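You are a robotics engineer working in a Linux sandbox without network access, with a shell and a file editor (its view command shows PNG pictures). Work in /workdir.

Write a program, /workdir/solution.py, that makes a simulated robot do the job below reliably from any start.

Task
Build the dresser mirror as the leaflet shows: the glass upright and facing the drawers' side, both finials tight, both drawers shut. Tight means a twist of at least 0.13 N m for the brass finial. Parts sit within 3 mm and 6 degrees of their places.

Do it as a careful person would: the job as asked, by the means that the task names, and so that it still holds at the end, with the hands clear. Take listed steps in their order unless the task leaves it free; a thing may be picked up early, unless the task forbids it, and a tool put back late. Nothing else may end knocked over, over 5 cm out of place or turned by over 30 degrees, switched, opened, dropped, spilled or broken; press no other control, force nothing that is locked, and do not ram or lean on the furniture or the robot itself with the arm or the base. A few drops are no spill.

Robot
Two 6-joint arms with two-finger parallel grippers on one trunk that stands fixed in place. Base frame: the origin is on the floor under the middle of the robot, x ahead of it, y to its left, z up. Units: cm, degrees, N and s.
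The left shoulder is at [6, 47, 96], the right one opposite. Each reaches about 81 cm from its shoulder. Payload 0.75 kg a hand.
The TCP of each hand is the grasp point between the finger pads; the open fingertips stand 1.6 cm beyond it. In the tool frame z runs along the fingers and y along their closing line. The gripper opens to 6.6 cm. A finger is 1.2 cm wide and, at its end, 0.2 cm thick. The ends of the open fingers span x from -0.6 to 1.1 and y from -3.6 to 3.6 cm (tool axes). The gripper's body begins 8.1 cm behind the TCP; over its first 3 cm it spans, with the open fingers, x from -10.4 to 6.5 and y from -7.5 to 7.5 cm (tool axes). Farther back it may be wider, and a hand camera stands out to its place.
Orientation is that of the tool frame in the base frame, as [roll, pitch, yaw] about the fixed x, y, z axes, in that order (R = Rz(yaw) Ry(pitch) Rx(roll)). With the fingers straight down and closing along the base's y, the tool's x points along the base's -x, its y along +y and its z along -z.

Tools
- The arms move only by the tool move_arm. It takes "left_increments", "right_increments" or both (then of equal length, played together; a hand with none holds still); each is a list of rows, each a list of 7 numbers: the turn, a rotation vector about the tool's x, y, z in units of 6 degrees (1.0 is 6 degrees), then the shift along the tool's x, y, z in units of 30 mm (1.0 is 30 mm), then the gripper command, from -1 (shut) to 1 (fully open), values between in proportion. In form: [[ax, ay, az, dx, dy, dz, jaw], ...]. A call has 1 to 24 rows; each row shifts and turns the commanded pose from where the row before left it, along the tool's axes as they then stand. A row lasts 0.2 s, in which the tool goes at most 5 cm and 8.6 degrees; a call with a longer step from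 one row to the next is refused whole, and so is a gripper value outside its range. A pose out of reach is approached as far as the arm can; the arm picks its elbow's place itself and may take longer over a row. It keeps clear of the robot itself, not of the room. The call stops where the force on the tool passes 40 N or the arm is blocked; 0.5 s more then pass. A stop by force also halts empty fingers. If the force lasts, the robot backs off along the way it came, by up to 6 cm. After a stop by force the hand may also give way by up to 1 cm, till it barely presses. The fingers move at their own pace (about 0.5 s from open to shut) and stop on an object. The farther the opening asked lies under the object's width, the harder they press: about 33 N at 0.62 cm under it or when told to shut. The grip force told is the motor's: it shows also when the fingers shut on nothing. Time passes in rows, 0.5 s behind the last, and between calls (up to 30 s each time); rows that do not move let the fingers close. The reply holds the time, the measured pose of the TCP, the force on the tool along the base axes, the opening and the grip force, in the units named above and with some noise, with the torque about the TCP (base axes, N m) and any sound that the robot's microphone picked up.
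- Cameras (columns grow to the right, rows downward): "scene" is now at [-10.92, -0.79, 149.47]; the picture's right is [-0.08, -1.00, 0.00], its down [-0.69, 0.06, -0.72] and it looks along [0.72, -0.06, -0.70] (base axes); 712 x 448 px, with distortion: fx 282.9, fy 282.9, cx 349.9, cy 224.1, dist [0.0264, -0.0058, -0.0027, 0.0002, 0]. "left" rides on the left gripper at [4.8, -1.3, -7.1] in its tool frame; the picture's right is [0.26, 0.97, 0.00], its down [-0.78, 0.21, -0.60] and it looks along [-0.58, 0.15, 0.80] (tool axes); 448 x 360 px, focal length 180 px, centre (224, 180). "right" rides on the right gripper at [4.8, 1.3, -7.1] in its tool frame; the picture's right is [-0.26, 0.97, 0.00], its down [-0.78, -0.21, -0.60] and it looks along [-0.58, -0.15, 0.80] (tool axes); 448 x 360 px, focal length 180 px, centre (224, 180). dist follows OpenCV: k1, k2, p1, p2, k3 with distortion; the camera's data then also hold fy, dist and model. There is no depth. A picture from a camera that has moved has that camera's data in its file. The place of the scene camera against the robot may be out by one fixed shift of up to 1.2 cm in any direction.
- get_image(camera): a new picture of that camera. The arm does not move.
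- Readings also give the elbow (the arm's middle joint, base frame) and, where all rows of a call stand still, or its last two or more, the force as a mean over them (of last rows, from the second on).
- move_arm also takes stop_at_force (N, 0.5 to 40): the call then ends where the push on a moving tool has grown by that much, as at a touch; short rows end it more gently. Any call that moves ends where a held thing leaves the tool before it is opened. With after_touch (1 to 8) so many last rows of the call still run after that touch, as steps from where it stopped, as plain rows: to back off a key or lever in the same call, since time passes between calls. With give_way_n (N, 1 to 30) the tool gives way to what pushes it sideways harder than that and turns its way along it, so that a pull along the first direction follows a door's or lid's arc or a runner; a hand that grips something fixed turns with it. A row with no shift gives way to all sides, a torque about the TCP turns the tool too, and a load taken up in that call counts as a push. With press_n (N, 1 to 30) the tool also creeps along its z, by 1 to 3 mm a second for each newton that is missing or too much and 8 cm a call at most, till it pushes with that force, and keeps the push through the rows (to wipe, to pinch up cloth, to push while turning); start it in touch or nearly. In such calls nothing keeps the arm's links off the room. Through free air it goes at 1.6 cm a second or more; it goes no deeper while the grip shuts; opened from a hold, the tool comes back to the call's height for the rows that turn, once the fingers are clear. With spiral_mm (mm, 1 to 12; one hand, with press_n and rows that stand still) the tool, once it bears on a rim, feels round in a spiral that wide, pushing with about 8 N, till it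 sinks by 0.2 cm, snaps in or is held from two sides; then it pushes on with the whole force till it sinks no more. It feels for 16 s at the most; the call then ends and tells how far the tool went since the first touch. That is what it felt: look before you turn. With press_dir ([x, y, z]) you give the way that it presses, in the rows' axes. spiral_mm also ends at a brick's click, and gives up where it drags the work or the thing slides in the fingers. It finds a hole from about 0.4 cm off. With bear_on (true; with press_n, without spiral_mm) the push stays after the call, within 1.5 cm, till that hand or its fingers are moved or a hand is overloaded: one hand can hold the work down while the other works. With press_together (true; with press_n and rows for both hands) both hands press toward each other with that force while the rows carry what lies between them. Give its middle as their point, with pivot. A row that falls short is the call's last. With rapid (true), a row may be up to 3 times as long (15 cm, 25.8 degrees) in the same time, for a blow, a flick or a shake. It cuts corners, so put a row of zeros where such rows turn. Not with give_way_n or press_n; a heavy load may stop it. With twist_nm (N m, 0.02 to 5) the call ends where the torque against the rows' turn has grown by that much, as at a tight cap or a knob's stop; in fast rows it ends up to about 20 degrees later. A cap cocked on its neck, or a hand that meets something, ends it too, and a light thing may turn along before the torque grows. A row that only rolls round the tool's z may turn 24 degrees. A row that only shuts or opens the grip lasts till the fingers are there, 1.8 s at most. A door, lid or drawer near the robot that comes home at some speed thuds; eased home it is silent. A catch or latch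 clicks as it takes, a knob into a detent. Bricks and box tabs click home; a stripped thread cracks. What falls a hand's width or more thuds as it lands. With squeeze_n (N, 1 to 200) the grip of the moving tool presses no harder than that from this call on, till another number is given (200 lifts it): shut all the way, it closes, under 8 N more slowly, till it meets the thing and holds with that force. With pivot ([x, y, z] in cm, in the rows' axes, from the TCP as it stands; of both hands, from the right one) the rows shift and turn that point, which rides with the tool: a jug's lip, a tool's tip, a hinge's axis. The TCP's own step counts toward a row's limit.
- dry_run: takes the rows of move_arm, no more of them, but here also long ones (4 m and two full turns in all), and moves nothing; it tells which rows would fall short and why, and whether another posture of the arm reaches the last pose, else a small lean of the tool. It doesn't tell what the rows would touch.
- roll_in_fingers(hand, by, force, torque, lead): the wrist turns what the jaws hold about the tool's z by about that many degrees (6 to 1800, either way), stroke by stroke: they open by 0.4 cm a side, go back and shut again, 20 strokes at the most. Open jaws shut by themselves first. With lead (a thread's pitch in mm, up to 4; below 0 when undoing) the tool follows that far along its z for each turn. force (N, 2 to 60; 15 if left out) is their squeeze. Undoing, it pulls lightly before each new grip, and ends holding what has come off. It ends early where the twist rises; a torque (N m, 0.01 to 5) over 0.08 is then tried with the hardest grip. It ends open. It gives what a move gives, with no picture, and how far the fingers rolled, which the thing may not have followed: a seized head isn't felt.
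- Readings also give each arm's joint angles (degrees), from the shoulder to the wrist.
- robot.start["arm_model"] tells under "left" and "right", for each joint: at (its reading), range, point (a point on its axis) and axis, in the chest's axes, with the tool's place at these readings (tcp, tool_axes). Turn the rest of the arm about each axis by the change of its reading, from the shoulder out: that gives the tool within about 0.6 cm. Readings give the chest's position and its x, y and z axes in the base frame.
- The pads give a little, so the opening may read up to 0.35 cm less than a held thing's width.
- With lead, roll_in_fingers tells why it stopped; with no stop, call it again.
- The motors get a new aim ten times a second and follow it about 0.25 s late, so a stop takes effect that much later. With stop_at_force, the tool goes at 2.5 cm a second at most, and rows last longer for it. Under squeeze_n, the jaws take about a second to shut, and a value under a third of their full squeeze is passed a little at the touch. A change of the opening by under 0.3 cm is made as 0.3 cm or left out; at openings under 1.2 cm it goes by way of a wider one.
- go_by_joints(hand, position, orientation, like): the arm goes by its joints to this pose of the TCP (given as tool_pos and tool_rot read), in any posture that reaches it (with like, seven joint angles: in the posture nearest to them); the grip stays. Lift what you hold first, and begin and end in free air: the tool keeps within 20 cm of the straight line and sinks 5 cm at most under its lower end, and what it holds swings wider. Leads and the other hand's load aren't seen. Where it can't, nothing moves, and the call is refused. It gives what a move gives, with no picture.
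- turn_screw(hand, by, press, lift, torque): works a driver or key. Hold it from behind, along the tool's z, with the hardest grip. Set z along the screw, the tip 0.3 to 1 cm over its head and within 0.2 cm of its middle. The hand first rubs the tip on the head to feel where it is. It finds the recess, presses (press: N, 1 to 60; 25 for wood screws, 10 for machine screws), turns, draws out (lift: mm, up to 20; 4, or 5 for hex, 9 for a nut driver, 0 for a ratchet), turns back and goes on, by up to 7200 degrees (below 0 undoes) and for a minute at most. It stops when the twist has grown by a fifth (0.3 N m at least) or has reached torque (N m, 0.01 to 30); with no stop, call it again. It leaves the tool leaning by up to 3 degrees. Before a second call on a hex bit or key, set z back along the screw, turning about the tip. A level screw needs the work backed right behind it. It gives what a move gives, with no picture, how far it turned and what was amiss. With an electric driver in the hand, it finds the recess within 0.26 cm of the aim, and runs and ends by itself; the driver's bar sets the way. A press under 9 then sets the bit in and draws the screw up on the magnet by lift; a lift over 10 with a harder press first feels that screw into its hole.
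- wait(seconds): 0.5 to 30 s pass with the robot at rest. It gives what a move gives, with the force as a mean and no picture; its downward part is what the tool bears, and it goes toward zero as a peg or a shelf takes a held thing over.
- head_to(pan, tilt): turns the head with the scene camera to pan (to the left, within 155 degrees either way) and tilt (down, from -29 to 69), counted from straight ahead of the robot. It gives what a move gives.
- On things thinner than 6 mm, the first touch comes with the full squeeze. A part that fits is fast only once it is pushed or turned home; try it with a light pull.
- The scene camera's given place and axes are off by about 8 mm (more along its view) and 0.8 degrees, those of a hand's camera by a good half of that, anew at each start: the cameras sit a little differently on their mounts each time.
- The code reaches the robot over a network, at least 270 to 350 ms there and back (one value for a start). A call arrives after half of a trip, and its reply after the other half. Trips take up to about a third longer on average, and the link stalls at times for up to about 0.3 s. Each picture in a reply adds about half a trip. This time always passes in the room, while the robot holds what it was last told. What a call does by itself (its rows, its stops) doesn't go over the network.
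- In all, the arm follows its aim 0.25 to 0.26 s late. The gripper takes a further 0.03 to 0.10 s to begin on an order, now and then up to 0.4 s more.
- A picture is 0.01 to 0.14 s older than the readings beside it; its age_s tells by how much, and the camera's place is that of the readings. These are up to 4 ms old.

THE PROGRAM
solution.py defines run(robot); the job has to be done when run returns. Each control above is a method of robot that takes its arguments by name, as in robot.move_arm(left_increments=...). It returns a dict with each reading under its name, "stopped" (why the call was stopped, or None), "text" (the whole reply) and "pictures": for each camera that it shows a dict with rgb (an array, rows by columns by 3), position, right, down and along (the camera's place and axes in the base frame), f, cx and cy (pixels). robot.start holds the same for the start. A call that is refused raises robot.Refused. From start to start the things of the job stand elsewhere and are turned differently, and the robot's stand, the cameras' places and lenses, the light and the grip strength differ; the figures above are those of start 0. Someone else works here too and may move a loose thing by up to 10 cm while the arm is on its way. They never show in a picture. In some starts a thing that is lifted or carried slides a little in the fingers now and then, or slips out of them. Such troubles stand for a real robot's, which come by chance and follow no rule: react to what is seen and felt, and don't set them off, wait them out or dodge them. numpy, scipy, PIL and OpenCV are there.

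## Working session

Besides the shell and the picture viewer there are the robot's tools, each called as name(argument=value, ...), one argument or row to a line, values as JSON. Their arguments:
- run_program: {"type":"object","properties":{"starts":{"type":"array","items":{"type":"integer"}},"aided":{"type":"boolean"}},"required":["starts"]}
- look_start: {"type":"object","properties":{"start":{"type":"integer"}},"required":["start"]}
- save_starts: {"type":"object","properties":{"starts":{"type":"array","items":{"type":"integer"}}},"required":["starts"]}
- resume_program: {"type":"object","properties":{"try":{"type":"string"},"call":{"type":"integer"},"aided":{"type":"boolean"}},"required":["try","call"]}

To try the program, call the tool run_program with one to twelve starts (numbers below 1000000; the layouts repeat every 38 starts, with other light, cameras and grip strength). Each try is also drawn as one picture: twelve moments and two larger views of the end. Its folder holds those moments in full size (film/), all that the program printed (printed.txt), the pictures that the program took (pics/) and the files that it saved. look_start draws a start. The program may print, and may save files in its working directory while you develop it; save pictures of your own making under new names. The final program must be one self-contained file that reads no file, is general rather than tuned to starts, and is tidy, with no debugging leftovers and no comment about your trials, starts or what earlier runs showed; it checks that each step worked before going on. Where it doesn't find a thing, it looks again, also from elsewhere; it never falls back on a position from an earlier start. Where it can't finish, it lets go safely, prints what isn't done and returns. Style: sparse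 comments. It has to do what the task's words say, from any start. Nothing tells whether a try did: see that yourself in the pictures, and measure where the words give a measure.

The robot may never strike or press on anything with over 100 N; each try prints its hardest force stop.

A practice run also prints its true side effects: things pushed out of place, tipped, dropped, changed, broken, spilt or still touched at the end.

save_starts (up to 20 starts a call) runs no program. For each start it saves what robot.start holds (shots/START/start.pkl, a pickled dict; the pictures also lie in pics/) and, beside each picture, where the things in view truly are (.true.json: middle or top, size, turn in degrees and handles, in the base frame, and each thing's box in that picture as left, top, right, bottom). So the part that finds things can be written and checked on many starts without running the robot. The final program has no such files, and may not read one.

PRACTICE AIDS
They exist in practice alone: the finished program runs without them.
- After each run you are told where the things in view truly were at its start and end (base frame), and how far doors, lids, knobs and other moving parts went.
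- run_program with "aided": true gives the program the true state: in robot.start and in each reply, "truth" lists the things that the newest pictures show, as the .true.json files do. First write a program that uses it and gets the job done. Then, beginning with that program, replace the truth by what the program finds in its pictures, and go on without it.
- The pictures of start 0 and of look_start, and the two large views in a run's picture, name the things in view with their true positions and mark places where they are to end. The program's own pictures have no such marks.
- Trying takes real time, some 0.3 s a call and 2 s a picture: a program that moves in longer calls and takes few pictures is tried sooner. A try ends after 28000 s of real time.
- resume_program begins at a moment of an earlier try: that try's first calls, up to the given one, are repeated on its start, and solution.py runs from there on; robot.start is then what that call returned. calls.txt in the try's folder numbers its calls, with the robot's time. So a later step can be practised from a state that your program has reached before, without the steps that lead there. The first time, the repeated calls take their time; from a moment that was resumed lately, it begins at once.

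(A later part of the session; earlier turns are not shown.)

```bash
cd /workdir/runs; ls; ls 013_start1 013_start1/film 013_start1/pics; sed -n '52,80p' 013_start1/calls.txt; sed -n '58,66p' 012_start1/calls.txt
```

```text
002_start1
004_start33
005_start23
006_start2
006_start23
006_start5
006_start6
007_start2
007_start5
007_start6
008_start1
008_start11
008_start2
008_start4
008_start6
008_start8
009_start0
009_start1
009_start13
009_start26
010_start2
010_start5
011_start0
011_start1
011_start13
011_start26
012_start1
013_start1
013_start1:
calls.txt
ck0076.pkl
film
film.png
l0076.pkl
log.txt
o0076.jpg
pics
printed.txt
solution.py

013_start1/film:
00_110s.png
01_117s.png
02_117s.png
03_123s.png
04_130s.png
05_130s.png
06_138s.png
07_138s.png
08_146s.png
09_155s.png
10_155s.png
11_157s.png

013_start1/pics:
100_right.json
100_right.png
52 110.4 s get_image
53 111.0 s get_image
54 116.9 s move_arm
55 118.7 s move_arm
56 122.8 s move_arm
57 123.1 s get_image
58 125.3 s move_arm
59 125.7 s get_image
60 128.2 s move_arm
61 129.7 s move_arm
62 131.9 s move_arm
63 132.3 s get_image
64 138.4 s move_arm
65 140.7 s move_arm
66 141.1 s get_image
67 146.4 s move_arm
68 146.7 s get_image
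69 148.9 s move_arm
70 150.6 s move_arm
71 152.3 s move_arm
72 152.7 s get_image
73 153.5 s get_image
74 155.3 s move_arm
75 156.5 s move_arm
76 156.9 s get_image
58 125.3 s move_arm
59 125.7 s get_image
60 128.2 s move_arm
61 129.7 s move_arm
62 131.7 s move_arm
63 132.0 s get_image
64 138.1 s move_arm
65 140.5 s move_arm
66 140.8 s get_image
```

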